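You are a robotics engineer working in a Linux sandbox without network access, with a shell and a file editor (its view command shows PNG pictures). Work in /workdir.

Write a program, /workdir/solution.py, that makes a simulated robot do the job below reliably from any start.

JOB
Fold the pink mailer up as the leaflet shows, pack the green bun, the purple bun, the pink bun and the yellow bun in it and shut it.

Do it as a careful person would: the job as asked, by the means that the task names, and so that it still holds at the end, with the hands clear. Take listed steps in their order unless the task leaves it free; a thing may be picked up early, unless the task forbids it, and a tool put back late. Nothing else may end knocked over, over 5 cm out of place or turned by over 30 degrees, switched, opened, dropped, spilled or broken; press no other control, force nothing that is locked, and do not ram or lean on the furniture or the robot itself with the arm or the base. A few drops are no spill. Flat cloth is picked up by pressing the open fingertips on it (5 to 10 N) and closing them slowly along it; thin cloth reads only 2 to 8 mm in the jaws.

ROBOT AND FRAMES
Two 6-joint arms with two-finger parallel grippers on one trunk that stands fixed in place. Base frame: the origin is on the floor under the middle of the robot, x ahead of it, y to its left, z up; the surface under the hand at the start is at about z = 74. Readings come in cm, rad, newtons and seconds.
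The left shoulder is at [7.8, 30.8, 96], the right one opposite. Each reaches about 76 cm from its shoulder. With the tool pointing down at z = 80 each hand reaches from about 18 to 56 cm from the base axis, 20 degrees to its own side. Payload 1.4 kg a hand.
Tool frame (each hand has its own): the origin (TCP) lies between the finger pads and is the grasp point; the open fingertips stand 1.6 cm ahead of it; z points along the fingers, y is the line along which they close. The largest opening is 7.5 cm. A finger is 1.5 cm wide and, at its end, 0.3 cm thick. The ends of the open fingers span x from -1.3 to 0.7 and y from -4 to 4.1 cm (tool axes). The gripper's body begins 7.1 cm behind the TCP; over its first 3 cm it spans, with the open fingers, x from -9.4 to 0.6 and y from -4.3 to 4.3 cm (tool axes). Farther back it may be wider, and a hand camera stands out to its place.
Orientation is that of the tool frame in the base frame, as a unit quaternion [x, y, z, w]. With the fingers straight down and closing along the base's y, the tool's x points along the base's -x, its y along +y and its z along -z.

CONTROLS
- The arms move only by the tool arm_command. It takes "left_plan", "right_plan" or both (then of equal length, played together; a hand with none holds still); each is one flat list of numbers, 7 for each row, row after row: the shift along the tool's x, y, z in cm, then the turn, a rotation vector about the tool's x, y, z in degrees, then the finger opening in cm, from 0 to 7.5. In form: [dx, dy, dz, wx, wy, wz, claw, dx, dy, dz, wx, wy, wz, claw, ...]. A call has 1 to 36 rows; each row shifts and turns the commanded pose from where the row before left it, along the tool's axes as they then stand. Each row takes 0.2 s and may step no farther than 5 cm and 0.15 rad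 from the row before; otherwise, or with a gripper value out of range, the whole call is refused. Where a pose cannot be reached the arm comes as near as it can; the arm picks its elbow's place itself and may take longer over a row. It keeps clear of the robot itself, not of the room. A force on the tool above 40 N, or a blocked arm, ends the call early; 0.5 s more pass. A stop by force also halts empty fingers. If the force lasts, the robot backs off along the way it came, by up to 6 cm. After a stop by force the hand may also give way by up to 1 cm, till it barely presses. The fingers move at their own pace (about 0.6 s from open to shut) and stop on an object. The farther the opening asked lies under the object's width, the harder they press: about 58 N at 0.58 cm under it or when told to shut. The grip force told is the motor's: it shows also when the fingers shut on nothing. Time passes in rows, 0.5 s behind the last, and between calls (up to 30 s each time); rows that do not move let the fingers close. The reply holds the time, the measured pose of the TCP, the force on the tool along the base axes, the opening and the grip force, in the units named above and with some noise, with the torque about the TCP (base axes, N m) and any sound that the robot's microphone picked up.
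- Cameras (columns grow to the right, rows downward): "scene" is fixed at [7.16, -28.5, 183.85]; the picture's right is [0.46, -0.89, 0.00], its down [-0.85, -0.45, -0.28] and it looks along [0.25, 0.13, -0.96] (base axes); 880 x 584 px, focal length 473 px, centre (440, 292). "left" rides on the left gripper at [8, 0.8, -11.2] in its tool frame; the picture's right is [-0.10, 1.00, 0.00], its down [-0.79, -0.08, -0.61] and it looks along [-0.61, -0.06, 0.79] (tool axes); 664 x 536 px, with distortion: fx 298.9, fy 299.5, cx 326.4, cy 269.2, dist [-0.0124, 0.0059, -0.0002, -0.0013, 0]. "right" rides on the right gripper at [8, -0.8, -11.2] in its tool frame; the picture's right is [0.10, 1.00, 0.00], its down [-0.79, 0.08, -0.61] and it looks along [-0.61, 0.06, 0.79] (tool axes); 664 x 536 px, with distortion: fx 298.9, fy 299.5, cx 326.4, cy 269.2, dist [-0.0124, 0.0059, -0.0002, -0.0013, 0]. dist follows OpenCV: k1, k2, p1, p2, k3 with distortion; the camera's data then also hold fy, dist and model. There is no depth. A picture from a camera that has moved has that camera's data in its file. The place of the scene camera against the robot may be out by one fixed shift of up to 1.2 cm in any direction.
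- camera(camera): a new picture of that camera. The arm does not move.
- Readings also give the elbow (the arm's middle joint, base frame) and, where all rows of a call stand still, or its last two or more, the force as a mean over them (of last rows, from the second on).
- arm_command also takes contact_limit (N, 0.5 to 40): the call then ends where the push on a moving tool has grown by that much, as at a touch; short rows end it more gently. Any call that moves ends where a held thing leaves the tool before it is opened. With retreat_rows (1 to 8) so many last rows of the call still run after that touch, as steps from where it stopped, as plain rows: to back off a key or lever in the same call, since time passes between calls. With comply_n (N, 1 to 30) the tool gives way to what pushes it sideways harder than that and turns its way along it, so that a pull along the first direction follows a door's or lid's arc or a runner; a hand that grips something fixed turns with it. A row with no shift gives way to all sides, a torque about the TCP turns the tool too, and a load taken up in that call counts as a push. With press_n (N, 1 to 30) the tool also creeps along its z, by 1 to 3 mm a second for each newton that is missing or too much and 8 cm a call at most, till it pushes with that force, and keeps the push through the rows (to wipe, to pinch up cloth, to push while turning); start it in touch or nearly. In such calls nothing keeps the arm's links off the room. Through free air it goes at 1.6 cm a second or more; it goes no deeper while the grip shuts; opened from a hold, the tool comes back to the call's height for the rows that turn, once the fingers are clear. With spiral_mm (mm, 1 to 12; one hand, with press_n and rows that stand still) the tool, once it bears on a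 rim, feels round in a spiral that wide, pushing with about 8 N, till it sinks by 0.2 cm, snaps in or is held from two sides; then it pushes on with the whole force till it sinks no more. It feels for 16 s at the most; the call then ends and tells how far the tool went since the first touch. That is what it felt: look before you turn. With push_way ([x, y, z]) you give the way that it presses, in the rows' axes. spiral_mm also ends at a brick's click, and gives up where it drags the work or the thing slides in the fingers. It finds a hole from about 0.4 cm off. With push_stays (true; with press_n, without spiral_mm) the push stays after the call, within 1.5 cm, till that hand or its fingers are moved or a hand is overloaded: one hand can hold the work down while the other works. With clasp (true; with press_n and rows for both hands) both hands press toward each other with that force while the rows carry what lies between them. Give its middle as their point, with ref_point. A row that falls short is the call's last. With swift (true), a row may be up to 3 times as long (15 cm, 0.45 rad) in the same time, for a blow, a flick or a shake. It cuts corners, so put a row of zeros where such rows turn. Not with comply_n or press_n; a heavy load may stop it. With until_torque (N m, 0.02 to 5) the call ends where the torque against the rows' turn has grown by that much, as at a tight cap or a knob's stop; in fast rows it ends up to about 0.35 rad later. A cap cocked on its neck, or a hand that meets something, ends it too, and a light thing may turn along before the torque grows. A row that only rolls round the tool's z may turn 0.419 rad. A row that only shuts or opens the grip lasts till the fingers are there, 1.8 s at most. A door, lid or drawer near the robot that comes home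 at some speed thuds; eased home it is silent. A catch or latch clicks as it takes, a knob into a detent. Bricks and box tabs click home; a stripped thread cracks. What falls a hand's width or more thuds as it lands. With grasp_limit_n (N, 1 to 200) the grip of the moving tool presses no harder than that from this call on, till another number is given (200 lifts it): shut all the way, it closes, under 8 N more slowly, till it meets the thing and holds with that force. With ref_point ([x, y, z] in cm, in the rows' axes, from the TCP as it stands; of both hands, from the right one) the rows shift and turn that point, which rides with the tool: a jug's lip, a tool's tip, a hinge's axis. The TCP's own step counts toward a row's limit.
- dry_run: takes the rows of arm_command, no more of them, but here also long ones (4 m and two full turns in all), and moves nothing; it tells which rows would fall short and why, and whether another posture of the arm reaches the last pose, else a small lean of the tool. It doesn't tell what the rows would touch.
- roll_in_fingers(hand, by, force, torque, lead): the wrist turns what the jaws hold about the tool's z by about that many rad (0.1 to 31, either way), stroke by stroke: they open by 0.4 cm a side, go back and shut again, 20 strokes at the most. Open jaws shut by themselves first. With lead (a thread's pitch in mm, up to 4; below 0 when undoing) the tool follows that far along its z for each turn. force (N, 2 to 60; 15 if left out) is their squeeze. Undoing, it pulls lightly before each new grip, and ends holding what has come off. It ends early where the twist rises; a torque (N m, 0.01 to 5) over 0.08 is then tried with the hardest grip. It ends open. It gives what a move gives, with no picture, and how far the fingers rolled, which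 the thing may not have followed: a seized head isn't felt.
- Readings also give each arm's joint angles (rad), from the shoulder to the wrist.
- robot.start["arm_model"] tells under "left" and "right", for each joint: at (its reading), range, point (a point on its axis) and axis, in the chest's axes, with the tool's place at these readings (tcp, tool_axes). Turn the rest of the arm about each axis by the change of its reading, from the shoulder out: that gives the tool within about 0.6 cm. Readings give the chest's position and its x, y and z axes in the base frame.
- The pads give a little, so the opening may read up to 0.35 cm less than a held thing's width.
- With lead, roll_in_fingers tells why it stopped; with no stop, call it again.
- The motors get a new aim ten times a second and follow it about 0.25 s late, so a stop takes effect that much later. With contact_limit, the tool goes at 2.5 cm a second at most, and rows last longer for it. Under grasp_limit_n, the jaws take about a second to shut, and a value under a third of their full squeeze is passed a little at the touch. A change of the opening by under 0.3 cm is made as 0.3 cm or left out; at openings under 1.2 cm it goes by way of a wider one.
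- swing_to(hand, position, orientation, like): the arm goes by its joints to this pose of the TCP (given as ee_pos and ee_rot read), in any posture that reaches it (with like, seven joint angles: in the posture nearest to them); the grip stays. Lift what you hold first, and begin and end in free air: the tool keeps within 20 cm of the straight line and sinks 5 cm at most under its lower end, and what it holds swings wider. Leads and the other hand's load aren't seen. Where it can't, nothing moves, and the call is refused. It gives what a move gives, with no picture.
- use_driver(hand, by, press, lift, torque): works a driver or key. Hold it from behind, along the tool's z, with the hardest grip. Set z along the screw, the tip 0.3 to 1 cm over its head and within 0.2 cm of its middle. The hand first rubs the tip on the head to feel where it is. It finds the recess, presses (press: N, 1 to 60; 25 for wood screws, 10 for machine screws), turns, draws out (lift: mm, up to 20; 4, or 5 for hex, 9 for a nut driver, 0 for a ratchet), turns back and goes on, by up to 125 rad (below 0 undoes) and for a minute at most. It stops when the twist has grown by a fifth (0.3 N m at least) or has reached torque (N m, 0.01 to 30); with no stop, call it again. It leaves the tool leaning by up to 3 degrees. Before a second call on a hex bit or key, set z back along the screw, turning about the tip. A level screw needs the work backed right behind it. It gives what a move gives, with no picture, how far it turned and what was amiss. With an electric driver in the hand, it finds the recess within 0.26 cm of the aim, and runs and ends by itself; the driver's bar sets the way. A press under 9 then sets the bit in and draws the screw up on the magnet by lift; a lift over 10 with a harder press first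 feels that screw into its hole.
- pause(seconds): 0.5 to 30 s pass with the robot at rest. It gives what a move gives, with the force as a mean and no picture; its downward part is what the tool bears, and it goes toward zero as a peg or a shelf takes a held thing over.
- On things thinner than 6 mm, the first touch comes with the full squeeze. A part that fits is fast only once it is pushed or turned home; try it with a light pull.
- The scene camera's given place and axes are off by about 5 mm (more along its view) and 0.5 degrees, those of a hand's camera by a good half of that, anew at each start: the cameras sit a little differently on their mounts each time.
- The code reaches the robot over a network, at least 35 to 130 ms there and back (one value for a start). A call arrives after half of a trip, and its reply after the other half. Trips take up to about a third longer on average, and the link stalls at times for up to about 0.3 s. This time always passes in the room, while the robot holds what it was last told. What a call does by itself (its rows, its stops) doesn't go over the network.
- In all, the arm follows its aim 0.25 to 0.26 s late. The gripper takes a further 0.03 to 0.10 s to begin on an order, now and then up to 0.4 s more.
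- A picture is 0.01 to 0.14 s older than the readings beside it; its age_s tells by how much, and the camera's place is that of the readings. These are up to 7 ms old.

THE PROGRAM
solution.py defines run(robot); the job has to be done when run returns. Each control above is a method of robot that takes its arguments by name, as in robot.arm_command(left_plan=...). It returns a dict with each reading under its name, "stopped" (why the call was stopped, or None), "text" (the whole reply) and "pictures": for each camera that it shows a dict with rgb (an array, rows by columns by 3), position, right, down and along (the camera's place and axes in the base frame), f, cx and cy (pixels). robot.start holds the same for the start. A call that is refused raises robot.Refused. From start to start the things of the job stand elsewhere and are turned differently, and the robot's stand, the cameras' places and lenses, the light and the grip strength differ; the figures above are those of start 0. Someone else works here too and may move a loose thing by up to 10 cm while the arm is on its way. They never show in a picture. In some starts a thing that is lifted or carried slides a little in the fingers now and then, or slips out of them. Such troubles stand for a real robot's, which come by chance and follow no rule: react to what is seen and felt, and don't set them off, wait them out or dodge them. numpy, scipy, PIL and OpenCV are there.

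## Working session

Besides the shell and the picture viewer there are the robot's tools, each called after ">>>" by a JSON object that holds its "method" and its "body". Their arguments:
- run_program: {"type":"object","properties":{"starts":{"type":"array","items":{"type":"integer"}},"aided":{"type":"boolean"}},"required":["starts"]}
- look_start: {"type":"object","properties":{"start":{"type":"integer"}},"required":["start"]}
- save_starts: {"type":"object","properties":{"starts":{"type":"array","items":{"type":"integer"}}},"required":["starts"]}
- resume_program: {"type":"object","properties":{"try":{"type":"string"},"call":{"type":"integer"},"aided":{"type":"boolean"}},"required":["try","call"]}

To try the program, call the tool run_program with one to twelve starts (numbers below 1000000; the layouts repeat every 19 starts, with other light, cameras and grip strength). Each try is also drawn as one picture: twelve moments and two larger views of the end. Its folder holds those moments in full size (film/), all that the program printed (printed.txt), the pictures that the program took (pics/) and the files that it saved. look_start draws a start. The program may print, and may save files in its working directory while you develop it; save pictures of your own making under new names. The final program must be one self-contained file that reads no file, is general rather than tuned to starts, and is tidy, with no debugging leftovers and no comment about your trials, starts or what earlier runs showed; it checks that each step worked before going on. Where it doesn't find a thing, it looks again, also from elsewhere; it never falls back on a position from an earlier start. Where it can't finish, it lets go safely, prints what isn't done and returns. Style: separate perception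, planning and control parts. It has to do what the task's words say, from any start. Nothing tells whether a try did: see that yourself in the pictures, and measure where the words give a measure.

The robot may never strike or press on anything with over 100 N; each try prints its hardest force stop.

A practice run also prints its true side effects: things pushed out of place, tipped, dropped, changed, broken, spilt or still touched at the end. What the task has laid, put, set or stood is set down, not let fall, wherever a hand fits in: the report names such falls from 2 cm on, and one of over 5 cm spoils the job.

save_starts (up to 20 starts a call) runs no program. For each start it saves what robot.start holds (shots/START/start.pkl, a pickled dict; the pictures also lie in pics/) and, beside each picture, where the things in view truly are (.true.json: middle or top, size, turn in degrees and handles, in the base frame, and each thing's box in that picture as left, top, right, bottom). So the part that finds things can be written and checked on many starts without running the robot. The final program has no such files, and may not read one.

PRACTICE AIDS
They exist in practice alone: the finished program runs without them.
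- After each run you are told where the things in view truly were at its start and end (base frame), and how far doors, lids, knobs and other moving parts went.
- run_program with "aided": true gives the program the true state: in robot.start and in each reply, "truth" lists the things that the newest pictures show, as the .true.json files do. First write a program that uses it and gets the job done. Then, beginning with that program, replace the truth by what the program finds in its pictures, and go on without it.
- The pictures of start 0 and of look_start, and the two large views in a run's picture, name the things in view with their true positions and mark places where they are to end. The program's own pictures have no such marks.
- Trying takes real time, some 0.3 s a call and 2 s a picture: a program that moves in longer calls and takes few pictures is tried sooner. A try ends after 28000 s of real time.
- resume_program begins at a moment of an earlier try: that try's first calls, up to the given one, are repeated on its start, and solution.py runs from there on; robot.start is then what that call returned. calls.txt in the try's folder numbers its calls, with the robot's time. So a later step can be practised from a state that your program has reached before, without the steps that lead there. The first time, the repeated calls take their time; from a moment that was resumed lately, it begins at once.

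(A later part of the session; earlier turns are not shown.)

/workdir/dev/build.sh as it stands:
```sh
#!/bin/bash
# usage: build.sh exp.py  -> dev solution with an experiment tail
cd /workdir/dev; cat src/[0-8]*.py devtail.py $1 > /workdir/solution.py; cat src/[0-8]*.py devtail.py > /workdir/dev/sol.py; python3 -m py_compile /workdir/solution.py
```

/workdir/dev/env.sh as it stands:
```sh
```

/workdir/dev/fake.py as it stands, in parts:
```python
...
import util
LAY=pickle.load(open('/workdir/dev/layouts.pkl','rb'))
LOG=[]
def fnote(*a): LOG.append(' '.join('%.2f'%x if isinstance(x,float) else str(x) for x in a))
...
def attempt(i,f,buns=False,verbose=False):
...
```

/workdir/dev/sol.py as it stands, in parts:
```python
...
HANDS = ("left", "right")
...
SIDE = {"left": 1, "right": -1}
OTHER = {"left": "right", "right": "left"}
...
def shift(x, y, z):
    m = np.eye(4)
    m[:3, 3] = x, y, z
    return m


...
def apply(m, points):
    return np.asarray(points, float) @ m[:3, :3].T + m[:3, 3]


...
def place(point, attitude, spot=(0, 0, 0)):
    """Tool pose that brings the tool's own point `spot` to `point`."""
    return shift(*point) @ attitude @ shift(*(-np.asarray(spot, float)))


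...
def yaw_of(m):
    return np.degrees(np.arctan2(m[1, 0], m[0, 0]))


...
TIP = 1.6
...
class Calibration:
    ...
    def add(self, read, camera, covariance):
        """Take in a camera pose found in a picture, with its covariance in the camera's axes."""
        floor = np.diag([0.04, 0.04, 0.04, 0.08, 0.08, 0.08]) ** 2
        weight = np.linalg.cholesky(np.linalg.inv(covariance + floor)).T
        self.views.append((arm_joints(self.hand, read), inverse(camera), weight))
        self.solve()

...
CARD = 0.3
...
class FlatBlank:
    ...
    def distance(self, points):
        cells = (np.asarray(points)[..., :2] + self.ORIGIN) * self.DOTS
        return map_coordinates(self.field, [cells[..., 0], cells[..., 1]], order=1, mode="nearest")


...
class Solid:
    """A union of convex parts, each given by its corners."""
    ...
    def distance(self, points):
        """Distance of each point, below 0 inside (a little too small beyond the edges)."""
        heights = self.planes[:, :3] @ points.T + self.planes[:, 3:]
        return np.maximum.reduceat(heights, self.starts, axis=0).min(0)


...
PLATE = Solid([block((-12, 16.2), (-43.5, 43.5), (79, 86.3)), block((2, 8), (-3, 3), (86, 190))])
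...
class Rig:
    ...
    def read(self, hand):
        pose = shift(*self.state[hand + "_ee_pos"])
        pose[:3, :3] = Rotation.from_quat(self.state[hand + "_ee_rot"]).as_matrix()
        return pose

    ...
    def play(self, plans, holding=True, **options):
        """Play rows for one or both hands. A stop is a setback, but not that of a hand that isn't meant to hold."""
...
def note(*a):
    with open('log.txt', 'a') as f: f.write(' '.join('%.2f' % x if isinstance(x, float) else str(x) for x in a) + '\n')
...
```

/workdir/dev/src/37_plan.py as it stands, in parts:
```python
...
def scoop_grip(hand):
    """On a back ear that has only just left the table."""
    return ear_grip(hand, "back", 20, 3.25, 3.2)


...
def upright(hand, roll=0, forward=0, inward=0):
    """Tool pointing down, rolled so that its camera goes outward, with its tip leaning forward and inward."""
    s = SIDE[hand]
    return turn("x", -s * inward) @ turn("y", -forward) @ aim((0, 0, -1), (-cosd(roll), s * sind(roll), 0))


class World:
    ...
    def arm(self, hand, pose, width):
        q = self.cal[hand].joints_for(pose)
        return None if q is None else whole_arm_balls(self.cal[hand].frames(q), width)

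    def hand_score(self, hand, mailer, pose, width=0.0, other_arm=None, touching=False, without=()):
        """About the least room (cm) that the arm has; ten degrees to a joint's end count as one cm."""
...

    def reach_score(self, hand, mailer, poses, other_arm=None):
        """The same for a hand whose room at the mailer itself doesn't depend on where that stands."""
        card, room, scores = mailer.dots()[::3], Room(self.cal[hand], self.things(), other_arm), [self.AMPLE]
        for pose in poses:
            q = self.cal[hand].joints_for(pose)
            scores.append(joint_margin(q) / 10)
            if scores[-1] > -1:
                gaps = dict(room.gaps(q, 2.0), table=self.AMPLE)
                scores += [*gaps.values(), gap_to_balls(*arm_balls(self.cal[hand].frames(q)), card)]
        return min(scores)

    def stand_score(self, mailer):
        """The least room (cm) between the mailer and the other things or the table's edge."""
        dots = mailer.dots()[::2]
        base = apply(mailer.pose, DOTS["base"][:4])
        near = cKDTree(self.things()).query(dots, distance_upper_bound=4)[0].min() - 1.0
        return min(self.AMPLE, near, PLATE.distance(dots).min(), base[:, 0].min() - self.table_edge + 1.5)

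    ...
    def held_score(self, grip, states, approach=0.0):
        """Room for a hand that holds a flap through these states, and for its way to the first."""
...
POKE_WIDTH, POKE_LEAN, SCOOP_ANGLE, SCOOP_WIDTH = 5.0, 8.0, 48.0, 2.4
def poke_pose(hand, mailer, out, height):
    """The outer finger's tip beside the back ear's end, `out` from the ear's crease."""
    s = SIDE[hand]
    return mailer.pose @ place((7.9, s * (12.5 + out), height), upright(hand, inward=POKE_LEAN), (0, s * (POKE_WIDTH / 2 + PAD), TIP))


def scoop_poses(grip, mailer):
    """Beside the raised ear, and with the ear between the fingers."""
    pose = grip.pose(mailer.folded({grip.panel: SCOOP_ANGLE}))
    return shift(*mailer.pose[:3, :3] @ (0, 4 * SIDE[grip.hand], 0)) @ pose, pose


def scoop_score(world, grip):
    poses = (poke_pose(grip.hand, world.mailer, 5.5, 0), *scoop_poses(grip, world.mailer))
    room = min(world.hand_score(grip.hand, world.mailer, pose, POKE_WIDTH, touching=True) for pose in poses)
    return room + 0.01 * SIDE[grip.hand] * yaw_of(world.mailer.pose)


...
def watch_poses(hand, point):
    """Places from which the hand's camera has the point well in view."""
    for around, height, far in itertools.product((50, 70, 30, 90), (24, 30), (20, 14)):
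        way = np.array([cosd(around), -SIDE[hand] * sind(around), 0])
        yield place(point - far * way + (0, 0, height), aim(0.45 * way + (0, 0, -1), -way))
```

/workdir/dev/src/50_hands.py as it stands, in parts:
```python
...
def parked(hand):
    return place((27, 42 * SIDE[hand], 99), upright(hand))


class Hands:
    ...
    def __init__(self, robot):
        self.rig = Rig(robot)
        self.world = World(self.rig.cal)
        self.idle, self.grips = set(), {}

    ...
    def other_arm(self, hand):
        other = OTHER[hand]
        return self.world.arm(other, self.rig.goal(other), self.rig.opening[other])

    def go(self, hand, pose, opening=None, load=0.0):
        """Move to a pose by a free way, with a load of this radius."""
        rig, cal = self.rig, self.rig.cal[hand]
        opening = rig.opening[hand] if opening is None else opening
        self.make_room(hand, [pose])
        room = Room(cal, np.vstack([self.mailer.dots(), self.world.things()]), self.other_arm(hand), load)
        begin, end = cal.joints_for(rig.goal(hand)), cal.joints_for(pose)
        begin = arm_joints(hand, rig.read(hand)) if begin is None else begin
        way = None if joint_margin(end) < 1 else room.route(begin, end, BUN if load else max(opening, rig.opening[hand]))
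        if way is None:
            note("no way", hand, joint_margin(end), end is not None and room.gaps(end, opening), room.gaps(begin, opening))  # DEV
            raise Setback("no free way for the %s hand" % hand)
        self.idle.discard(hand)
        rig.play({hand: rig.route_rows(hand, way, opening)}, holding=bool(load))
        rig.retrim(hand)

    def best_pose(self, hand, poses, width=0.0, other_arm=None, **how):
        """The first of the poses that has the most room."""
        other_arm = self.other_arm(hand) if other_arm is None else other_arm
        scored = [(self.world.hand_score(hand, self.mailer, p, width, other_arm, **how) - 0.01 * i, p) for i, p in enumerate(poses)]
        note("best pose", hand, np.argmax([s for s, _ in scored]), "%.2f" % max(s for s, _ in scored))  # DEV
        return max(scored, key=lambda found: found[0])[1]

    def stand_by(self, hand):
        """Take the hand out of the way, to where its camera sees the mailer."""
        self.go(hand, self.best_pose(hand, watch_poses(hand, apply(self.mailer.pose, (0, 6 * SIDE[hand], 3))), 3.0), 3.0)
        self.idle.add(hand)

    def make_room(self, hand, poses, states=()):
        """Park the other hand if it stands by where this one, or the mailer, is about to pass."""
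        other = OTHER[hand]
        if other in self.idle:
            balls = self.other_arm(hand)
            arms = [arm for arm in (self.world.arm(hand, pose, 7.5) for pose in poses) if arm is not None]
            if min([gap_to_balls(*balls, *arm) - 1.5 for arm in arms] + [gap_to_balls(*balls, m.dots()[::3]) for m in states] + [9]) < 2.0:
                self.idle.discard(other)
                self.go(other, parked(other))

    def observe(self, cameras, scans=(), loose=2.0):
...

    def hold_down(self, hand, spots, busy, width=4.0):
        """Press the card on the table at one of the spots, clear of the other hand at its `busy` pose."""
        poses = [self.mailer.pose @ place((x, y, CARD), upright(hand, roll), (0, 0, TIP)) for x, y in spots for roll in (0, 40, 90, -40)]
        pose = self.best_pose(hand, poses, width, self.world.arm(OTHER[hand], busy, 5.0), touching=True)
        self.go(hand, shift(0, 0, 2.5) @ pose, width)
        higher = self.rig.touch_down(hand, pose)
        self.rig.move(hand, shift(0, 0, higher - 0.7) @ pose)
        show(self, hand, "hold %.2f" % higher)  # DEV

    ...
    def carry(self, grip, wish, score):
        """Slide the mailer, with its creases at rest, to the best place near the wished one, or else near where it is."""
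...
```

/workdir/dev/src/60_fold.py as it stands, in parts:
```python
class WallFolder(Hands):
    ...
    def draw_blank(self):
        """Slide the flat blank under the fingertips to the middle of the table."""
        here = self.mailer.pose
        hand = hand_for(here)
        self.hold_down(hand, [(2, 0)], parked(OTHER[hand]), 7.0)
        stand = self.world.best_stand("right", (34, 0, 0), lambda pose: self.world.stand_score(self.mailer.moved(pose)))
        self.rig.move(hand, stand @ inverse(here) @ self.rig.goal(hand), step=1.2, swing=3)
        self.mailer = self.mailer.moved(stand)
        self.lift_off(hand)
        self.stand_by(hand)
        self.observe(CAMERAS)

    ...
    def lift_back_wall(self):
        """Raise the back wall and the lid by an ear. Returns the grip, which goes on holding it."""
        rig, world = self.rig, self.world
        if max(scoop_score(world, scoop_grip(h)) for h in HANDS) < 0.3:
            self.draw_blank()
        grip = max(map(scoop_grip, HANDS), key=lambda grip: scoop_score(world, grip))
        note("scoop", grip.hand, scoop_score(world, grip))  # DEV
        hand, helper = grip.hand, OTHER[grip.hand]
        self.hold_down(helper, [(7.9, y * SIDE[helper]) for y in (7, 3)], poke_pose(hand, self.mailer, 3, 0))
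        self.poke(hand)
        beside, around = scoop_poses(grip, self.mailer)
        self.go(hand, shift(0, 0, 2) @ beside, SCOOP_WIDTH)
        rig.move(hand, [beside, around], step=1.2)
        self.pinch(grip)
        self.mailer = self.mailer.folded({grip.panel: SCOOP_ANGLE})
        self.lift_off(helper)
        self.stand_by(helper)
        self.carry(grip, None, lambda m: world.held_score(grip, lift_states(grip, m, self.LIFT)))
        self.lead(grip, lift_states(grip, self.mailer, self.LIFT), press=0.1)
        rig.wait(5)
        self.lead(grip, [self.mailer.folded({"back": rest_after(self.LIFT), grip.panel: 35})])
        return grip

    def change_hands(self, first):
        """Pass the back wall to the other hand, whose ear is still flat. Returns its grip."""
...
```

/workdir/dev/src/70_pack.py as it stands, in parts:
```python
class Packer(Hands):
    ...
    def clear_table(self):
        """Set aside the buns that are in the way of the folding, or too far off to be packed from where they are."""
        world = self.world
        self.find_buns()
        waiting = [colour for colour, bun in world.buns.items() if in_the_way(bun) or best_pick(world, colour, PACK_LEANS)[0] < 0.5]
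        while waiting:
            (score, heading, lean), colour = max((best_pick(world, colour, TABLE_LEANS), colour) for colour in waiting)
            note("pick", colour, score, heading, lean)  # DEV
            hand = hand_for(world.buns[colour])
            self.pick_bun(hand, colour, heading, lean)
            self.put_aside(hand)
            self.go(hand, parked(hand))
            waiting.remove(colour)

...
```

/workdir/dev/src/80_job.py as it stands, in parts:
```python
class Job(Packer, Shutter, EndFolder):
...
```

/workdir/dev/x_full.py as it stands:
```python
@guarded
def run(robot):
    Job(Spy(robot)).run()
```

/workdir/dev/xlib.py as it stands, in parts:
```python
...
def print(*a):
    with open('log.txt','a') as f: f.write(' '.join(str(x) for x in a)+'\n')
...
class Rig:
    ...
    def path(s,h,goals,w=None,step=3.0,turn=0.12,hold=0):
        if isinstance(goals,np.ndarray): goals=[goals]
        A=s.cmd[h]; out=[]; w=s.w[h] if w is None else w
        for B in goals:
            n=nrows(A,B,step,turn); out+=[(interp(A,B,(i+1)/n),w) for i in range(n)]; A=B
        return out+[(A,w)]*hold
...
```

```bash
cd /workdir/dev; . ./env.sh; python3 - <<'EOF'
def sub(path, old, new, count=1):
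    s=open(path).read(); assert old in s, (path, old); open(path,'w').write(s.replace(old,new,count))
sub('src/50_hands.py','''                self.idle.discard(other)
                self.go(other, parked(other))
''','''                self.park(other)
''')
sub('src/50_hands.py','''    def make_room(''','''    def park(self, hand):
        self.idle.clear() if False else None
        self.go(hand, parked(hand))
        self.idle.add(hand)

    def make_room('''.replace("        self.idle.clear() if False else None\n",""))
sub('src/50_hands.py','''        self.idle, self.grips = set(), {}''','''        self.idle, self.grips = set(HANDS), {}''')
sub('src/50_hands.py','''        self.make_room(hand, [pose])
        room''','''        self.idle.discard(hand)
        self.make_room(hand, [pose])
        room''')
sub('src/50_hands.py','''        self.idle.discard(hand)
        rig.play({hand: rig.route_rows''','''        rig.play({hand: rig.route_rows''')
sub('src/70_pack.py','self.go(hand, parked(hand))','self.park(hand)')
sub('src/80_job.py','self.go(hand, parked(hand))','self.park(hand)')
s=open('src/50_hands.py').read()
a=s.index('    def hold_down('); b=s.index('        self.go(hand, shift(0, 0, 2.5) @ pose, width)')
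s=s[:a]+'''    def hold_down(self, hand, pose, width):
        """Press the open fingertips on the flat card."""
'''+s[b:]
open('src/50_hands.py','w').write(s)
sub('src/37_plan.py','''def scoop_score(world, grip):
    poses = (poke_pose(grip.hand, world.mailer, 5.5, 0), *scoop_poses(grip, world.mailer))
    room = min(world.hand_score(grip.hand, world.mailer, pose, POKE_WIDTH, touching=True) for pose in poses)
    return room + 0.01 * SIDE[grip.hand] * yaw_of(world.mailer.pose)
''','''def pressing_poses(hand, mailer, spots, rolls=(0, 40, 90, -40)):
    """The fingertips on the flat card."""
    for (x, y), roll, forward in itertools.product(spots, rolls, (0, 18)):
        if roll == 0 or forward == 0:
            yield mailer.pose @ place((x, y, CARD), upright(hand, roll, forward), (0.65 * (forward > 0), 0, TIP))


def plan_scoop(world, hand):
    """The room that this hand has for scooping its back ear up, and the pose in which the other holds the blank meanwhile."""
    mailer, helper = world.mailer, OTHER[hand]
    beside, around = scoop_poses(scoop_grip(hand), mailer)
    poses = (poke_pose(hand, mailer, 5.5, 2.5), poke_pose(hand, mailer, 5.5, 0), shift(0, 0, 2) @ beside, around)
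    room = min(world.hand_score(hand, mailer, pose, POKE_WIDTH, touching=True) for pose in poses)
    score, hold = world.best_pose(helper, pressing_poses(helper, mailer, [(7.9, y * SIDE[helper]) for y in (7, 3)]), 4.0,
                                  world.arm(hand, poke_pose(hand, mailer, 3, 0), 5.0), touching=True)
    return min(room, score) + 0.01 * SIDE[hand] * yaw_of(mailer.pose), hand, hold
''')
sub('src/37_plan.py','''    def reach_score(''','''    def best_pose(self, hand, poses, width, other_arm, touching=False):
        """The first of the poses that has the most room, after its score."""
        scored = [(self.hand_score(hand, self.mailer, pose, width, other_arm, touching) - 0.01 * i, pose) for i, pose in enumerate(poses)]
        return max(scored, key=lambda found: found[0])

    def reach_score(''')
s=open('src/50_hands.py').read()
a=s.index('    def best_pose('); b=s.index('    def stand_by(')
s=s[:a]+s[b:]
s=s.replace('''        self.go(hand, self.best_pose(hand, watch_poses(hand, apply(self.mailer.pose, (0, 6 * SIDE[hand], 3))), 3.0), 3.0)
''','''        poses = watch_poses(hand, apply(self.mailer.pose, (0, 6 * SIDE[hand], 3)))
        self.go(hand, self.world.best_pose(hand, poses, 3.0, self.other_arm(hand))[1], 3.0)
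''')
open('src/50_hands.py','w').write(s)
sub('src/60_fold.py','''        self.hold_down(hand, [(2, 0)], parked(OTHER[hand]), 7.0)
''','''        self.park(OTHER[hand])
        poses = pressing_poses(hand, self.mailer, [(3, 0), (0, 0)], [0])
        self.hold_down(hand, self.world.best_pose(hand, poses, 7.0, None, touching=True)[1], 7.0)
''')
sub('src/60_fold.py','''        if max(scoop_score(world, scoop_grip(h)) for h in HANDS) < 0.3:
            self.draw_blank()
        grip = max(map(scoop_grip, HANDS), key=lambda grip: scoop_score(world, grip))
        note("scoop", grip.hand, scoop_score(world, grip))  # DEV
        hand, helper = grip.hand, OTHER[grip.hand]
        self.hold_down(helper, [(7.9, y * SIDE[helper]) for y in (7, 3)], poke_pose(hand, self.mailer, 3, 0))
''','''        if max(plan_scoop(world, h)[0] for h in HANDS) < 0.5:
            self.draw_blank()
        _, hand, hold = max(plan_scoop(world, h) for h in HANDS)
        note("scoop", hand, _)  # DEV
        grip, helper = scoop_grip(hand), OTHER[hand]
        self.hold_down(helper, hold, 4.0)
''')
sub('src/60_fold.py','self.carry(grip, None, lambda m: world.held_score(grip, lift_states','self.carry(grip, (34, -4, 0), lambda m: world.held_score(grip, lift_states')
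EOF
./build.sh x_full.py; cat > /tmp/g3.py <<'EOF'
import sys; sys.path.insert(0,'/workdir/dev')
from fake import *
Job.TRIES=1
for i in sys.argv[1:]:
    def f(job):
        job.clear_table(); fnote('scoop0',*['%.2f'%plan_scoop(job.world,h)[0] for h in HANDS],-1); job.change_hands(job.lift_back_wall())
    attempt(int(i),f,True); print('      ',' | '.join(l for l in LOG if l.startswith(('stand','scoop ')))[:200]); sys.stdout.flush()
EOF
(python3 /tmp/g3.py 0 1 2 3 4 5 6 7 8 > /tmp/a.txt & python3 /tmp/g3.py 9 10 11 12 13 14 15 16 17 18 > /tmp/b.txt; wait); cat /tmp/a.txt /tmp/b.txt | cut -c1-220 | sed 's/np.float64(\([-0-9]*\.[0-9][0-9]\)[0-9]*)/\1/g'
```

```text
0 ok t 107 calls 56 cpu 3
     scoop0 0.64 1.18 -1
       scoop right 1.18 | stand [34 -4  0] [33. -4.  0.] 1.24 | stand [35 -6  8] [35. -6.  8.] 1.50
1 ok t 102 calls 56 cpu 2
     scoop0 1.20 -9.11 -1
       scoop left 1.20 | stand [34 -4  0] [34. -4.  0.] 1.24 | stand [35 -6  8] [35. -6.  8.] 1.50
2 ok t 101 calls 56 cpu 3
     scoop0 -9.12 1.21 -1
       scoop right 1.21 | stand [34 -4  0] [34. -4.  0.] 1.24 | stand [35 -6  8] [35. -6.  8.] 1.50
3 ok t 86 calls 45 cpu 2
     scoop0 -9.30 1.39 -1
       scoop right 1.39 | stand [34 -4  0] [34. -4.  0.] 1.24 | stand [35 -6  8] [35. -6.  8.] 1.50
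4 ok t 102 calls 56 cpu 2
     scoop0 0.62 1.23 -1
       scoop right 1.23 | stand [34 -4  0] [28.  0.  0.] 1.24 | stand [35 -6  8] [35. -6.  8.] 1.50
5 ok t 72 calls 34 cpu 2
     scoop0 1.23 -9.14 -1
       scoop left 1.23 | stand [34 -4  0] [34. -4.  0.] 1.24 | stand [35 -6  8] [35. -6.  8.] 1.50
6 ok t 118 calls 67 cpu 2
     scoop0 -9.28 1.37 -1
       scoop right 1.37 | stand [34 -4  0] [34. -4.  0.] 1.24 | stand [35 -6  8] [35. -6.  8.] 1.50
7 ok t 88 calls 45 cpu 2
     scoop0 -9.22 0.77 -1
     !! joint margin left 1.82 ['f', 'lift_back_wall', 'lift_off', 'nudge', 'move']
       scoop right 0.77 | stand [34 -4  0] [34. -4.  0.] 1.24 | stand [35 -6  8] [35. -6.  8.] 1.50
8 ok t 96 calls 52 cpu 2
     scoop0 -9.02 -8.98 -1
       stand [34  0  0] [34.  0.  0.] 1.50 | scoop right 1.09 | stand [34 -4  0] [34. -4.  0.] 1.24 | stand [35 -6  8] [35. -6.  8.] 1.50
9 ok t 104 calls 56 cpu 2
     scoop0 -9.18 1.27 -1
       scoop right 1.27 | stand [34 -4  0] [34. -4.  0.] 1.24 | stand [35 -6  8] [35. -6.  8.] 1.50
10 ok t 107 calls 56 cpu 3
     scoop0 -9.16 1.25 -1
       scoop right 1.25 | stand [34 -4  0] [34. -4.  0.] 1.24 | stand [35 -6  8] [35. -6.  8.] 1.50
11 ok t 103 calls 56 cpu 2
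     scoop0 1.13 0.97 -1
     stand [34 -4  0] [33. -4.  0.] -0.49
       scoop left 1.13 | stand [34 -4  0] [33. -4.  0.] -0.49 | stand [35 -6  8] [35. -6.  8.] 1.50
12 ok t 106 calls 56 cpu 2
     scoop0 1.36 -9.27 -1
       scoop left 1.36 | stand [34 -4  0] [28. -4.  0.] 1.24 | stand [35 -6  8] [35. -6.  8.] 1.50
13 ok t 118 calls 67 cpu 3
     scoop0 1.25 -9.16 -1
       scoop left 1.25 | stand [34 -4  0] [32. -4.  0.] 1.24 | stand [35 -6  8] [35. -6.  8.] 1.50
14 ok t 136 calls 74 cpu 3
     scoop0 -9.15 0.17 -1
       stand [34  0  0] [34.  0.  0.] 1.50 | scoop right 1.09 | stand [34 -4  0] [34. -4.  0.] 1.24 | stand [35 -6  8] [35. -6.  8.] 1.50
15 ok t 124 calls 67 cpu 3
     scoop0 1.22 -0.18 -1
       scoop left 1.22 | stand [34 -4  0] [33. -4.  0.] 1.24 | stand [35 -6  8] [35. -6.  8.] 1.50
16 ok t 118 calls 67 cpu 2
     scoop0 1.26 -9.17 -1
       scoop left 1.26 | stand [34 -4  0] [34. -4.  0.] 1.24 | stand [35 -6  8] [35. -6.  8.] 1.50
17 ok t 122 calls 67 cpu 2
     scoop0 -9.24 1.33 -1
       scoop right 1.33 | stand [34 -4  0] [34. -4.  0.] 1.24 | stand [35 -6  8] [35. -6.  8.] 1.50
18 ok t 85 calls 45 cpu 2
     scoop0 0.99 -9.08 -1
       scoop left 0.99 | stand [34 -4  0] [34. -4.  0.] 1.24 | stand [35 -6  8] [35. -6.  8.] 1.50
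```

```bash
cd /workdir/dev; . ./env.sh; sed -n 1,51p src/33_things.py; sed -n 3,16p src/35_room.py
```

```text
LEAFLET_WIDTH, LEAFLET_HEIGHT, LEAFLET_LEAN = 42.0, 30.6, 29.5


def leaflet_points(flat):
    """Points (across, up) of the leaning leaflet, from the middle of its foot."""
    return apply(turn("y", LEAFLET_LEAN), np.c_[np.zeros(len(flat)), flat])


def find_leaflet(views):
    """Where the middle of the leaflet's foot stands: its white margin is to be brighter than what is round it."""
    corners = np.array([(-1, 0), (1, 0), (1, 2), (-1, 2)]) * (LEAFLET_WIDTH / 2, LEAFLET_HEIGHT / 2)
    rim, ways = along_rim(corners, 2.5)
    out = ways[:, ::-1] * (1, -1)
    best, steps = np.array([66.0, 0.0, 0.0]), [np.arange(-n, n + 1) for n in (9, 17, 4)]
    for size in (2.0, 0.8, 0.3):
        grid = best + np.stack(np.meshgrid(*steps), -1).reshape(-1, 3) * (size, size, 2.5 * size)
        poses = np.array([on_table(*g) for g in grid])
        score = np.zeros(len(grid))
        for view in views:
            paper = cv2.morphologyEx(view.paper, cv2.MORPH_CLOSE, np.ones((7, 7)))
            seen = []
            for sign in (-1, 1):
                points = np.einsum("kij,nj->kni", poses[:, :3, :3], leaflet_points(rim + sign * size * out))
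                pixels, depth = view.project(points + poses[:, None, :3, 3])
                seen.append((sample(paper, pixels), sample(view.wood, pixels), view.holds(pixels) & (depth > 5)))
            (inner, bare, known), (outer, table, known_too) = seen
            score += ((inner * (1 - outer) * (1 + table) - bare) * known * known_too).sum(1)
        best, steps = grid[score.argmax()], [np.arange(-3, 4)] * 3
    return on_table(*best), float(score.max())


def leaflet_dots(pose):
    """Points all over the leaflet and its prop."""
    across = np.linspace(-LEAFLET_WIDTH / 2, LEAFLET_WIDTH / 2, 25)
    face = leaflet_points(np.array([(y, h) for y in across for h in np.linspace(0.3, LEAFLET_HEIGHT, 18)]))
    ends = [(x, y, z) for y in across[[0, -1]] for x in np.arange(2, 17, 2) for z in np.arange(0.3, 1.7 * x, 2) if z < 18]
    return apply(pose, np.vstack([face, ends]))


def find_table(views):
    """The least x at which the table top is seen, and how far it is seen to reach on each hand's side."""
    xs, ys = np.arange(6, 60, 0.5), np.arange(-64, 64, 0.5)
    ground = np.stack(np.meshgrid(xs, ys, [TABLE], indexing="ij"), -1)[:, :, 0]
    seen = np.zeros(ground.shape[:2], bool)
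    for view in views:
        pixels, depth = view.project(ground)
        seen |= (sample(view.wood, pixels) > 0.5) & view.holds(pixels) & (depth > 5)
    wide = ys[seen.sum(0) > 20]
    return float(xs[np.argmax(seen.sum(1) > 25)]), {"left": wide.max(initial=50), "right": -wide.min(initial=-50)}


class Solid:
    """A union of convex parts, each given by its corners."""

    def __init__(self, parts):
        planes = [np.unique(ConvexHull(p).equations.round(5), axis=0) for p in parts]
        self.starts = np.cumsum([0] + [len(p) for p in planes[:-1]])
        self.planes = np.vstack(planes)
        self.corners = np.vstack(parts)

    def distance(self, points):
        """Distance of each point, below 0 inside (a little too small beyond the edges)."""
        heights = self.planes[:, :3] @ points.T + self.planes[:, 3:]
        return np.maximum.reduceat(heights, self.starts, axis=0).min(0)
```

```bash
cd /workdir/dev; . ./env.sh; python3 - <<'EOF'
def sub(path, old, new, count=1):
    s=open(path).read(); assert old in s, (path, old); open(path,'w').write(s.replace(old,new,count))
sub('src/37_plan.py','''        return min(self.AMPLE, near, PLATE.distance(dots).min(), base''','''        near = min(near, Solid([self.leaflet]).distance(dots).min() - 1.0)
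        return min(self.AMPLE, near, PLATE.distance(dots).min(), base''')
EOF
./build.sh x_full.py; python3 /tmp/g3.py 11 12 4| cut -c1-200
```

```text
11 ok t 103 calls 56 cpu 3
     scoop0 1.13 0.97 -1
     stand [34 -4  0] [34. -4.  0.] -0.89
       scoop left 1.13 | stand [34 -4  0] [34. -4.  0.] -0.89 | stand [35 -6  8] [35. -6.  8.] 1.50
12 ok t 106 calls 56 cpu 3
     scoop0 1.36 -9.27 -1
       scoop left 1.36 | stand [34 -4  0] [27. -4.  0.] 1.24 | stand [35 -6  8] [35. -6.  8.] 1.50
4 ok t 102 calls 56 cpu 3
     scoop0 0.62 1.23 -1
       scoop right 1.23 | stand [34 -4  0] [27.  0.  0.] 1.24 | stand [35 -6  8] [35. -6.  8.] 1.50
```

```bash
cd /workdir/dev; . ./env.sh; sed -i 's/Solid(\[self.leaflet\]).distance/Solid([np.vstack([self.leaflet, self.leaflet - (0, 0, 20)])]).distance/' src/37_plan.py; ./build.sh x_full.py; python3 /tmp/g3.py 11 | cut -c1-200
```

```text
11 ok t 103 calls 56 cpu 3
     scoop0 1.13 0.97 -1
       scoop left 1.13 | stand [34 -4  0] [27.  4.  0.] 1.24 | stand [35 -6  8] [35. -6.  8.] 1.50
```

>>> {"method": "run_program", "body": {"starts": [10,0,13,8], "aided": true}}

```text
start 10: the program ran to its end; ended at 589 s after 383 calls; force stops 0; side effects: none; picture: runs/067_start10/film.png
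truly, at the start (base frame, cm): pink mailer middle [41.0, 1.7, 74.1], turned -106.0 degrees; green bun middle [75.7, 27.8, 76.0], turned 62.0 degrees; pink mailer inside top [41.4, 1.6, 74.3], turned -106.0 degrees; purple bun middle [49.6, 37.4, 76.0], turned -148.0 degrees; pink bun middle [64.3, -37.5, 76.0], turned -14.0 degrees; yellow bun middle [57.8, -24.8, 76.0], turned -115.0 degrees; pink mailer right front ear middle [29.1, -10.2, 74.1], turned to -0.0 degrees (shut 90.0, open 0.0); pink mailer right outer wall middle [36.6, -13.7, 74.1], turned to -0.0 degrees (shut 90.0, open 0.0); pink mailer right wall top middle [35.6, -17.0, 74.1], turned to -0.0 degrees (shut 90.0, open 0.0); pink mailer right inner wall middle [34.7, -20.3, 74.1], turned to -0.0 degrees (shut 90.0, open 0.0); pink mailer front wall middle [33.1, 4.0, 74.1], turned to 0.0 degrees (shut 90.0, open 0.0); pink mailer left front ear middle [37.3, 18.1, 74.1], turned to -0.0 degrees (shut 90.0, open 0.0); pink mailer right back ear middle [44.8, -14.7, 74.1], turned to 0.0 degrees (shut 90.0, open 0.0); pink mailer left outer wall middle [45.5, 17.1, 74.1], turned to -0.0 degrees (shut 90.0, open 0.0); pink mailer back wall middle [49.0, -0.6, 74.1], turned to -0.0 degrees (shut 90.0, open 0.0); pink mailer left wall top middle [46.4, 20.4, 74.1], turned to -0.0 degrees (shut 90.0, open 0.0)
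truly, at the end (base frame, cm): pink mailer middle [40.2, -2.9, 74.1], turned -79.0 degrees; green bun middle [41.2, 45.6, 76.0], turned 122.0 degrees; pink mailer inside top [40.6, -2.8, 74.3], turned -79.0 degrees; purple bun middle [52.5, 45.5, 76.0], turned -150.0 degrees; pink bun middle [64.3, -37.5, 76.0], turned -14.0 degrees; yellow bun middle [51.4, -49.2, 76.0], turned -90.0 degrees; pink mailer right inner wall middle [44.3, -23.1, 80.5], turned to 1.2 degrees (shut 90.0, open 0.0); pink mailer right wall top middle [43.8, -20.5, 78.3], turned to 1.1 degrees (shut 90.0, open 0.0); pink mailer left wall top middle [36.8, 13.6, 79.4], turned to 36.5 degrees (shut 90.0, open 0.0); pink mailer right front ear middle [39.4, -15.7, 77.4], turned to 90.1 degrees (shut 90.0, open 0.0); pink mailer left lid wing middle [45.4, 12.5, 85.0], turned to 1.3 degrees (shut 90.0, open 0.0); pink mailer right outer wall middle [43.2, -17.9, 76.1], turned to 38.3 degrees (shut 90.0, open 0.0); pink mailer left inner wall middle [37.4, 10.8, 80.7], turned to 73.7 degrees (shut 90.0, open 0.0); pink mailer right lid wing middle [51.0, -15.0, 85.0], turned to -1.1 degrees (shut 90.0, open 0.0); pink mailer left outer wall middle [37.2, 11.7, 76.6], turned to 50.9 degrees (shut 90.0, open 0.0); pink mailer right back ear middle [46.3, -14.3, 77.7], turned to 91.9 degrees (shut 90.0, open 0.0)
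truly, parts that move: pink mailer right front ear turns from 90 (shut) to 0 (open) degrees: -0 at the start, -11 to 153.5 on the way, 90.1 at the end; pink mailer right outer wall turns from 90 (shut) to 0 (open) degrees: -0 at the start, -0 to 87 on the way, 38.3 at the end; pink mailer right wall top turns from 90 (shut) to 0 (open) degrees: -0 at the start, -0 to 7.1 on the way, 1.1 at the end; pink mailer right inner wall turns from 90 (shut) to 0 (open) degrees: -0 at the start, -0 to 6.3 on the way, 1.2 at the end; pink mailer front wall turns from 90 (shut) to 0 (open) degrees: 0 at the start, 0 to 138.8 on the way, 82.2 at the end; pink mailer left front ear turns from 90 (shut) to 0 (open) degrees: -0 at the start, -6 to 153.1 on the way, 90.1 at the end; pink mailer right back ear turns from 90 (shut) to 0 (open) degrees: 0 at the start, 0 to 156.5 on the way, 91.9 at the end; pink mailer left outer wall turns from 90 (shut) to 0 (open) degrees: -0 at the start, -0 to 90.4 on the way, 50.9 at the end
could not clear the table: the purple bun is not in the hand
could not clear the table: the green bun is not in the hand
could not lock the left end: the tab of the left end did not click
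could not lock the left end: the mailer was not made out
could not lock the left end: the mailer was not made out
could not lock the left end: the mailer was not made out
not done: lock the left end; lock the right end; pack the green bun; pack the purple bun; pack the pink bun; pack the yellow bun; fold the right wing; fold the left wing; fold the tuck; shut the lid

start 0: the program ran to its end; ended at 642 s after 407 calls; force stops 4, the hardest at 44 N; side effects: none; picture: runs/067_start0/film.png
truly, at the start (base frame, cm): pink mailer middle [30.4, -4.3, 74.1], turned -99.0 degrees; green bun middle [45.7, 16.3, 76.0], turned -110.0 degrees; pink mailer inside top [30.8, -4.3, 74.3], turned -99.0 degrees; purple bun middle [46.9, 32.1, 76.0], turned -146.0 degrees; pink bun middle [49.4, -38.4, 76.0], turned -120.0 degrees; yellow bun middle [24.6, -43.6, 76.0], turned -108.0 degrees; pink mailer right back ear middle [36.2, -20.1, 74.1], turned to 0.0 degrees (shut 90.0, open 0.0); pink mailer right outer wall middle [27.9, -20.1, 74.1], turned to -0.0 degrees (shut 90.0, open 0.0); pink mailer right wall top middle [27.4, -23.5, 74.1], turned to -0.0 degrees (shut 90.0, open 0.0); pink mailer right inner wall middle [26.8, -26.9, 74.1], turned to -0.0 degrees (shut 90.0, open 0.0); pink mailer right lid wing middle [44.5, -20.7, 74.1], turned to 0.0 degrees (shut 90.0, open 0.0); pink mailer right front ear middle [20.1, -17.6, 74.1], turned to -0.0 degrees (shut 90.0, open 0.0); pink mailer back wall middle [38.6, -5.6, 74.1], turned to -0.0 degrees (shut 90.0, open 0.0); pink mailer lid middle [46.7, -6.9, 74.1], turned to -0.0 degrees (shut 90.0, open 0.0); pink mailer front wall middle [22.2, -3.0, 74.1], turned to 0.0 degrees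 (shut 90.0, open 0.0); pink mailer tuck flap middle [54.4, -8.1, 74.1], turned to -0.0 degrees (shut 90.0, open 0.0)
truly, at the end (base frame, cm): pink mailer middle [41.4, -1.6, 74.1], turned -89.0 degrees; green bun middle [33.5, 45.5, 76.0], turned -90.0 degrees; pink mailer inside top [41.8, -1.6, 74.3], turned -89.0 degrees; purple bun middle [45.5, 45.7, 76.0], turned 179.0 degrees; pink bun middle [44.7, -47.8, 76.0], turned -91.0 degrees; yellow bun middle [24.6, -43.6, 76.0], turned -108.0 degrees; pink mailer right inner wall middle [41.6, -22.3, 80.3], turned to 1.0 degrees (shut 90.0, open 0.0); pink mailer right wall top middle [41.6, -19.7, 78.2], turned to 1.0 degrees (shut 90.0, open 0.0); pink mailer right front ear middle [38.2, -14.1, 77.4], turned to 89.9 degrees (shut 90.0, open 0.0); pink mailer right outer wall middle [41.6, -16.9, 76.1], turned to 37.4 degrees (shut 90.0, open 0.0); pink mailer right lid wing middle [48.8, -15.5, 85.2], turned to 0.0 degrees (shut 90.0, open 0.0); pink mailer left wall top middle [41.2, 15.2, 79.5], turned to 34.8 degrees (shut 90.0, open 0.0); pink mailer left inner wall middle [41.2, 12.4, 80.9], turned to 71.7 degrees (shut 90.0, open 0.0); pink mailer right back ear middle [45.0, -14.0, 77.5], turned to 90.3 degrees (shut 90.0, open 0.0); pink mailer left lid wing middle [48.5, 12.5, 85.2], turned to 1.3 degrees (shut 90.0, open 0.0); pink mailer left outer wall middle [41.2, 13.2, 76.6], turned to 51.8 degrees (shut 90.0, open 0.0)
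truly, parts that move: pink mailer right back ear turns from 90 (shut) to 0 (open) degrees: 0 at the start, 0 to 154.2 on the way, 90.3 at the end; pink mailer right outer wall turns from 90 (shut) to 0 (open) degrees: -0 at the start, -0 to 85.9 on the way, 37.4 at the end; pink mailer right wall top turns from 90 (shut) to 0 (open) degrees: -0 at the start, -0 to 7.3 on the way, 1 at the end; pink mailer right inner wall turns from 90 (shut) to 0 (open) degrees: -0 at the start, -0 to 6.6 on the way, 1 at the end; pink mailer right lid wing turns from 90 (shut) to 0 (open) degrees: 0 at the start, 0 to 0 on the way, 0 at the end; pink mailer right front ear turns from 90 (shut) to 0 (open) degrees: -0 at the start, -11.1 to 153.6 on the way, 89.9 at the end; pink mailer back wall turns from 90 (shut) to 0 (open) degrees: -0 at the start, -0 to 137.4 on the way, 78.9 at the end; pink mailer lid turns from 90 (shut) to 0 (open) degrees: -0 at the start, -2.1 to 1 on the way, 0.4 at the end
could not lock the left end: the arm was stopped: stopped in row 3 (left hand): the force on the tool passed its limit at 41 N (the readings are from after the stop); the commanded pose is now the measured one
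could not lock the left end: the arm was stopped: stopped in row 24 (left hand): the force on the tool passed its limit at 44 N (the readings are from after the stop); the commanded pose is now the measured one
could not lock the left end: the arm was stopped: stopped in row 24 (left hand): the force on the tool passed its limit at 44 N (the readings are from after the stop); the commanded pose is now the measured one
could not lock the left end: the arm was stopped: stopped in row 22 (left hand): the force on the tool passed its limit at 43 N (the readings are from after the stop); the commanded pose is now the measured one
not done: lock the left end; lock the right end; pack the green bun; pack the purple bun; pack the pink bun; pack the yellow bun; fold the right wing; fold the left wing; fold the tuck; shut the lid

start 13: the program ran to its end; ended at 644 s after 415 calls; force stops 2, the hardest at 50 N; side effects: none; picture: runs/067_start13/film.png
truly, at the start (base frame, cm): pink mailer middle [31.5, 1.4, 74.1], turned -74.0 degrees; green bun middle [34.7, 26.3, 76.0], turned -165.0 degrees; pink mailer inside top [31.9, 1.5, 74.3], turned -74.0 degrees; purple bun middle [43.8, 34.7, 76.0], turned -28.0 degrees; pink bun middle [61.8, -26.4, 76.0], turned -8.0 degrees; yellow bun middle [49.9, -32.2, 76.0], turned -12.0 degrees; pink mailer right outer wall middle [35.9, -14.0, 74.1], turned to -0.0 degrees (shut 90.0, open 0.0); pink mailer right front ear middle [27.7, -15.1, 74.1], turned to -0.0 degrees (shut 90.0, open 0.0); pink mailer right wall top middle [36.9, -17.4, 74.1], turned to -0.0 degrees (shut 90.0, open 0.0); pink mailer right back ear middle [43.4, -10.6, 74.1], turned to 0.0 degrees (shut 90.0, open 0.0);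 pink mailer right inner wall middle [37.8, -20.6, 74.1], turned to -0.0 degrees (shut 90.0, open 0.0); pink mailer front wall middle [23.6, -0.9, 74.1], turned to 0.0 degrees (shut 90.0, open 0.0); pink mailer left outer wall middle [27.1, 16.7, 74.1], turned to -0.0 degrees (shut 90.0, open 0.0); pink mailer left back ear middle [35.3, 17.8, 74.1], turned to 0.0 degrees (shut 90.0, open 0.0); pink mailer left wall top middle [26.2, 20.1, 74.1], turned to -0.0 degrees (shut 90.0, open 0.0); pink mailer back wall middle [39.5, 3.6, 74.1], turned to -0.0 degrees (shut 90.0, open 0.0)
truly, at the end (base frame, cm): pink mailer middle [39.3, -3.2, 74.1], turned -86.0 degrees; pink mailer inside top [39.7, -3.1, 74.3], turned -86.0 degrees; pink bun middle [37.8, -46.4, 76.0], turned -1.0 degrees; yellow bun middle [50.0, -46.2, 76.0], turned 0.0 degrees; pink mailer right inner wall middle [40.7, -23.8, 80.5], turned to 1.1 degrees (shut 90.0, open 0.0); pink mailer right wall top middle [40.5, -21.2, 78.3], turned to 1.0 degrees (shut 90.0, open 0.0); pink mailer left wall top middle [38.2, 13.5, 79.5], turned to 35.2 degrees (shut 90.0, open 0.0); pink mailer right front ear middle [36.8, -15.8, 77.4], turned to 89.9 degrees (shut 90.0, open 0.0); pink mailer right outer wall middle [40.3, -18.4, 76.1], turned to 38.2 degrees (shut 90.0, open 0.0); pink mailer right lid wing middle [47.7, -16.6, 85.2], turned to -0.2 degrees (shut 90.0, open 0.0); pink mailer left inner wall middle [38.4, 10.7, 80.8], turned to 73.6 degrees (shut 90.0, open 0.0); pink mailer left lid wing middle [45.8, 11.3, 85.2], turned to 1.3 degrees (shut 90.0, open 0.0); pink mailer left outer wall middle [38.3, 11.6, 76.6], turned to 51.8 degrees (shut 90.0, open 0.0); pink mailer right back ear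 middle [43.7, -15.3, 77.6], turned to 90.9 degrees (shut 90.0, open 0.0); pink mailer left front ear middle [35.1, 9.1, 77.4], turned to 90.0 degrees (shut 90.0, open 0.0); pink mailer left back ear middle [42.0, 9.4, 77.5], turned to 94.2 degrees (shut 90.0, open 0.0)
truly, parts that move: pink mailer right outer wall turns from 90 (shut) to 0 (open) degrees: -0 at the start, -0 to 87.3 on the way, 38.2 at the end; pink mailer right front ear turns from 90 (shut) to 0 (open) degrees: -0 at the start, -5.5 to 153 on the way, 89.9 at the end; pink mailer right wall top turns from 90 (shut) to 0 (open) degrees: -0 at the start, -0 to 7.5 on the way, 1 at the end; pink mailer right back ear turns from 90 (shut) to 0 (open) degrees: 0 at the start, -11.1 to 155.9 on the way, 90.9 at the end; pink mailer right inner wall turns from 90 (shut) to 0 (open) degrees: -0 at the start, -0 to 6.8 on the way, 1.1 at the end; pink mailer front wall turns from 90 (shut) to 0 (open) degrees: 0 at the start, 0 to 138.5 on the way, 82 at the end; pink mailer left outer wall turns from 90 (shut) to 0 (open) degrees: -0 at the start, -0 to 90.4 on the way, 51.8 at the end; pink mailer left back ear turns from 90 (shut) to 0 (open) degrees: 0 at the start, 0 to 160.1 on the way, 94.2 at the end
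could not lock the left end: the tab of the left end did not click
could not lock the left end: the mailer was not made out
could not lock the left end: the arm was stopped: stopped in row 27 (left hand): the force on the tool passed its limit at 50 N (the readings are from after the stop); the commanded pose is now the measured one
could not lock the left end: the arm was stopped: stopped in row 27 (left hand): the force on the tool passed its limit at 48 N (the readings are from after the stop); the commanded pose is now the measured one
not done: lock the left end; lock the right end; pack the green bun; pack the purple bun; pack the pink bun; pack the yellow bun; fold the right wing; fold the left wing; fold the tuck; shut the lid

start 8: the program ran to its end; ended at 561 s after 373 calls; force stops 0; side effects: none; picture: runs/067_start8/film.png
truly, at the start (base frame, cm): pink mailer middle [36.2, -21.6, 74.1], turned -92.0 degrees; green bun middle [54.6, 14.8, 76.0], turned -12.0 degrees; pink mailer inside top [36.6, -21.6, 74.3], turned -92.0 degrees; purple bun middle [33.5, 20.3, 76.0], turned -31.0 degrees; pink bun middle [41.9, -54.0, 76.0], turned -140.0 degrees; yellow bun middle [65.5, -38.8, 76.0], turned 55.0 degrees; pink mailer left front ear middle [28.7, -6.5, 74.1], turned to -0.0 degrees (shut 90.0, open 0.0); pink mailer left wall top middle [37.0, -2.1, 74.1], turned to -0.0 degrees (shut 90.0, open 0.0); pink mailer left inner wall middle [37.2, 1.3, 74.1], turned to -0.0 degrees (shut 90.0, open 0.0); pink mailer left outer wall middle [36.9, -5.6, 74.1], turned to -0.0 degrees (shut 90.0, open 0.0); pink mailer left back ear middle [45.0, -7.2, 74.1], turned to 0.0 degrees (shut 90.0, open 0.0); pink mailer front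 wall middle [27.9, -21.2, 74.1], turned to 0.0 degrees (shut 90.0, open 0.0); pink mailer right front ear middle [27.4, -35.9, 74.1], turned to -0.0 degrees (shut 90.0, open 0.0); pink mailer right outer wall middle [35.5, -37.5, 74.1], turned to -0.0 degrees (shut 90.0, open 0.0); pink mailer right wall top middle [35.3, -41.0, 74.1], turned to -0.0 degrees (shut 90.0, open 0.0); pink mailer right inner wall middle [35.2, -44.4, 74.1], turned to -0.0 degrees (shut 90.0, open 0.0)
truly, at the end (base frame, cm): pink mailer middle [41.4, -0.1, 74.1], turned -89.0 degrees; green bun middle [45.1, 44.5, 76.0], turned -90.0 degrees; pink mailer inside top [41.8, -0.1, 74.3], turned -89.0 degrees; purple bun middle [33.2, 44.3, 76.0], turned 0.0 degrees; pink bun middle [41.9, -54.0, 76.0], turned -140.0 degrees; yellow bun middle [65.5, -38.8, 76.0], turned 55.0 degrees; pink mailer right inner wall middle [41.8, -20.7, 80.6], turned to 1.2 degrees (shut 90.0, open 0.0); pink mailer left inner wall middle [40.9, 22.8, 74.2], turned to -0.0 degrees (shut 90.0, open 0.0); pink mailer right wall top middle [41.8, -18.1, 78.3], turned to 1.1 degrees (shut 90.0, open 0.0); pink mailer left wall top middle [41.0, 19.4, 74.2], turned to -0.0 degrees (shut 90.0, open 0.0); pink mailer left lid wing middle [49.2, 14.1, 85.0], turned to 0.7 degrees (shut 90.0, open 0.0); pink mailer left front ear middle [37.8, 12.3, 77.4], turned to 90.4 degrees (shut 90.0, open 0.0); pink mailer right outer wall middle [41.7, -15.4, 76.1], turned to 38.8 degrees (shut 90.0, open 0.0); pink mailer right front ear middle [38.3, -12.6, 77.4], turned to 90.5 degrees (shut 90.0, open 0.0); pink mailer left outer wall middle [41.1, 15.9, 74.2], turned to 0.0 degrees (shut 90.0, open 0.0); pink mailer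 right lid wing middle [49.9, -13.9, 85.0], turned to -1.1 degrees (shut 90.0, open 0.0)
truly, parts that move: pink mailer left front ear turns from 90 (shut) to 0 (open) degrees: -0 at the start, -5.6 to 153.7 on the way, 90.4 at the end; pink mailer left wall top turns from 90 (shut) to 0 (open) degrees: -0 at the start, -0 to -0 on the way, -0 at the end; pink mailer left inner wall turns from 90 (shut) to 0 (open) degrees: -0 at the start, -0 to -0 on the way, -0 at the end; pink mailer left outer wall turns from 90 (shut) to 0 (open) degrees: -0 at the start, -0 to 2.5 on the way, 0 at the end; pink mailer left back ear turns from 90 (shut) to 0 (open) degrees: 0 at the start, -10.4 to 152.3 on the way, 89.2 at the end; pink mailer front wall turns from 90 (shut) to 0 (open) degrees: 0 at the start, 0 to 138.6 on the way, 82.1 at the end; pink mailer right front ear turns from 90 (shut) to 0 (open) degrees: -0 at the start, -11.2 to 153.8 on the way, 90.5 at the end; pink mailer right outer wall turns from 90 (shut) to 0 (open) degrees: -0 at the start, -0 to 88.4 on the way, 38.8 at the end
could not clear the table: the arm was stopped: stopped in row 6 (left hand): the held thing left the tool; the commanded pose is now the measured one
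could not fold the left back ear in: the crease of the left back ear stands at only 60 degrees
could not fold the right back ear in: the crease of the right back ear stands at only 59 degrees
could not raise the right end: the mailer was not made out
could not raise the left end: the mailer was not made out
could not raise the left end: the mailer was not made out
could not raise the left end: the mailer was not made out
could not raise the left end: the mailer was not made out
not done: raise the left end; lock the left end; lock the right end; pack the green bun; pack the purple bun; pack the pink bun; pack the yellow bun; fold the right wing; fold the left wing; fold the tuck; shut the lid
```

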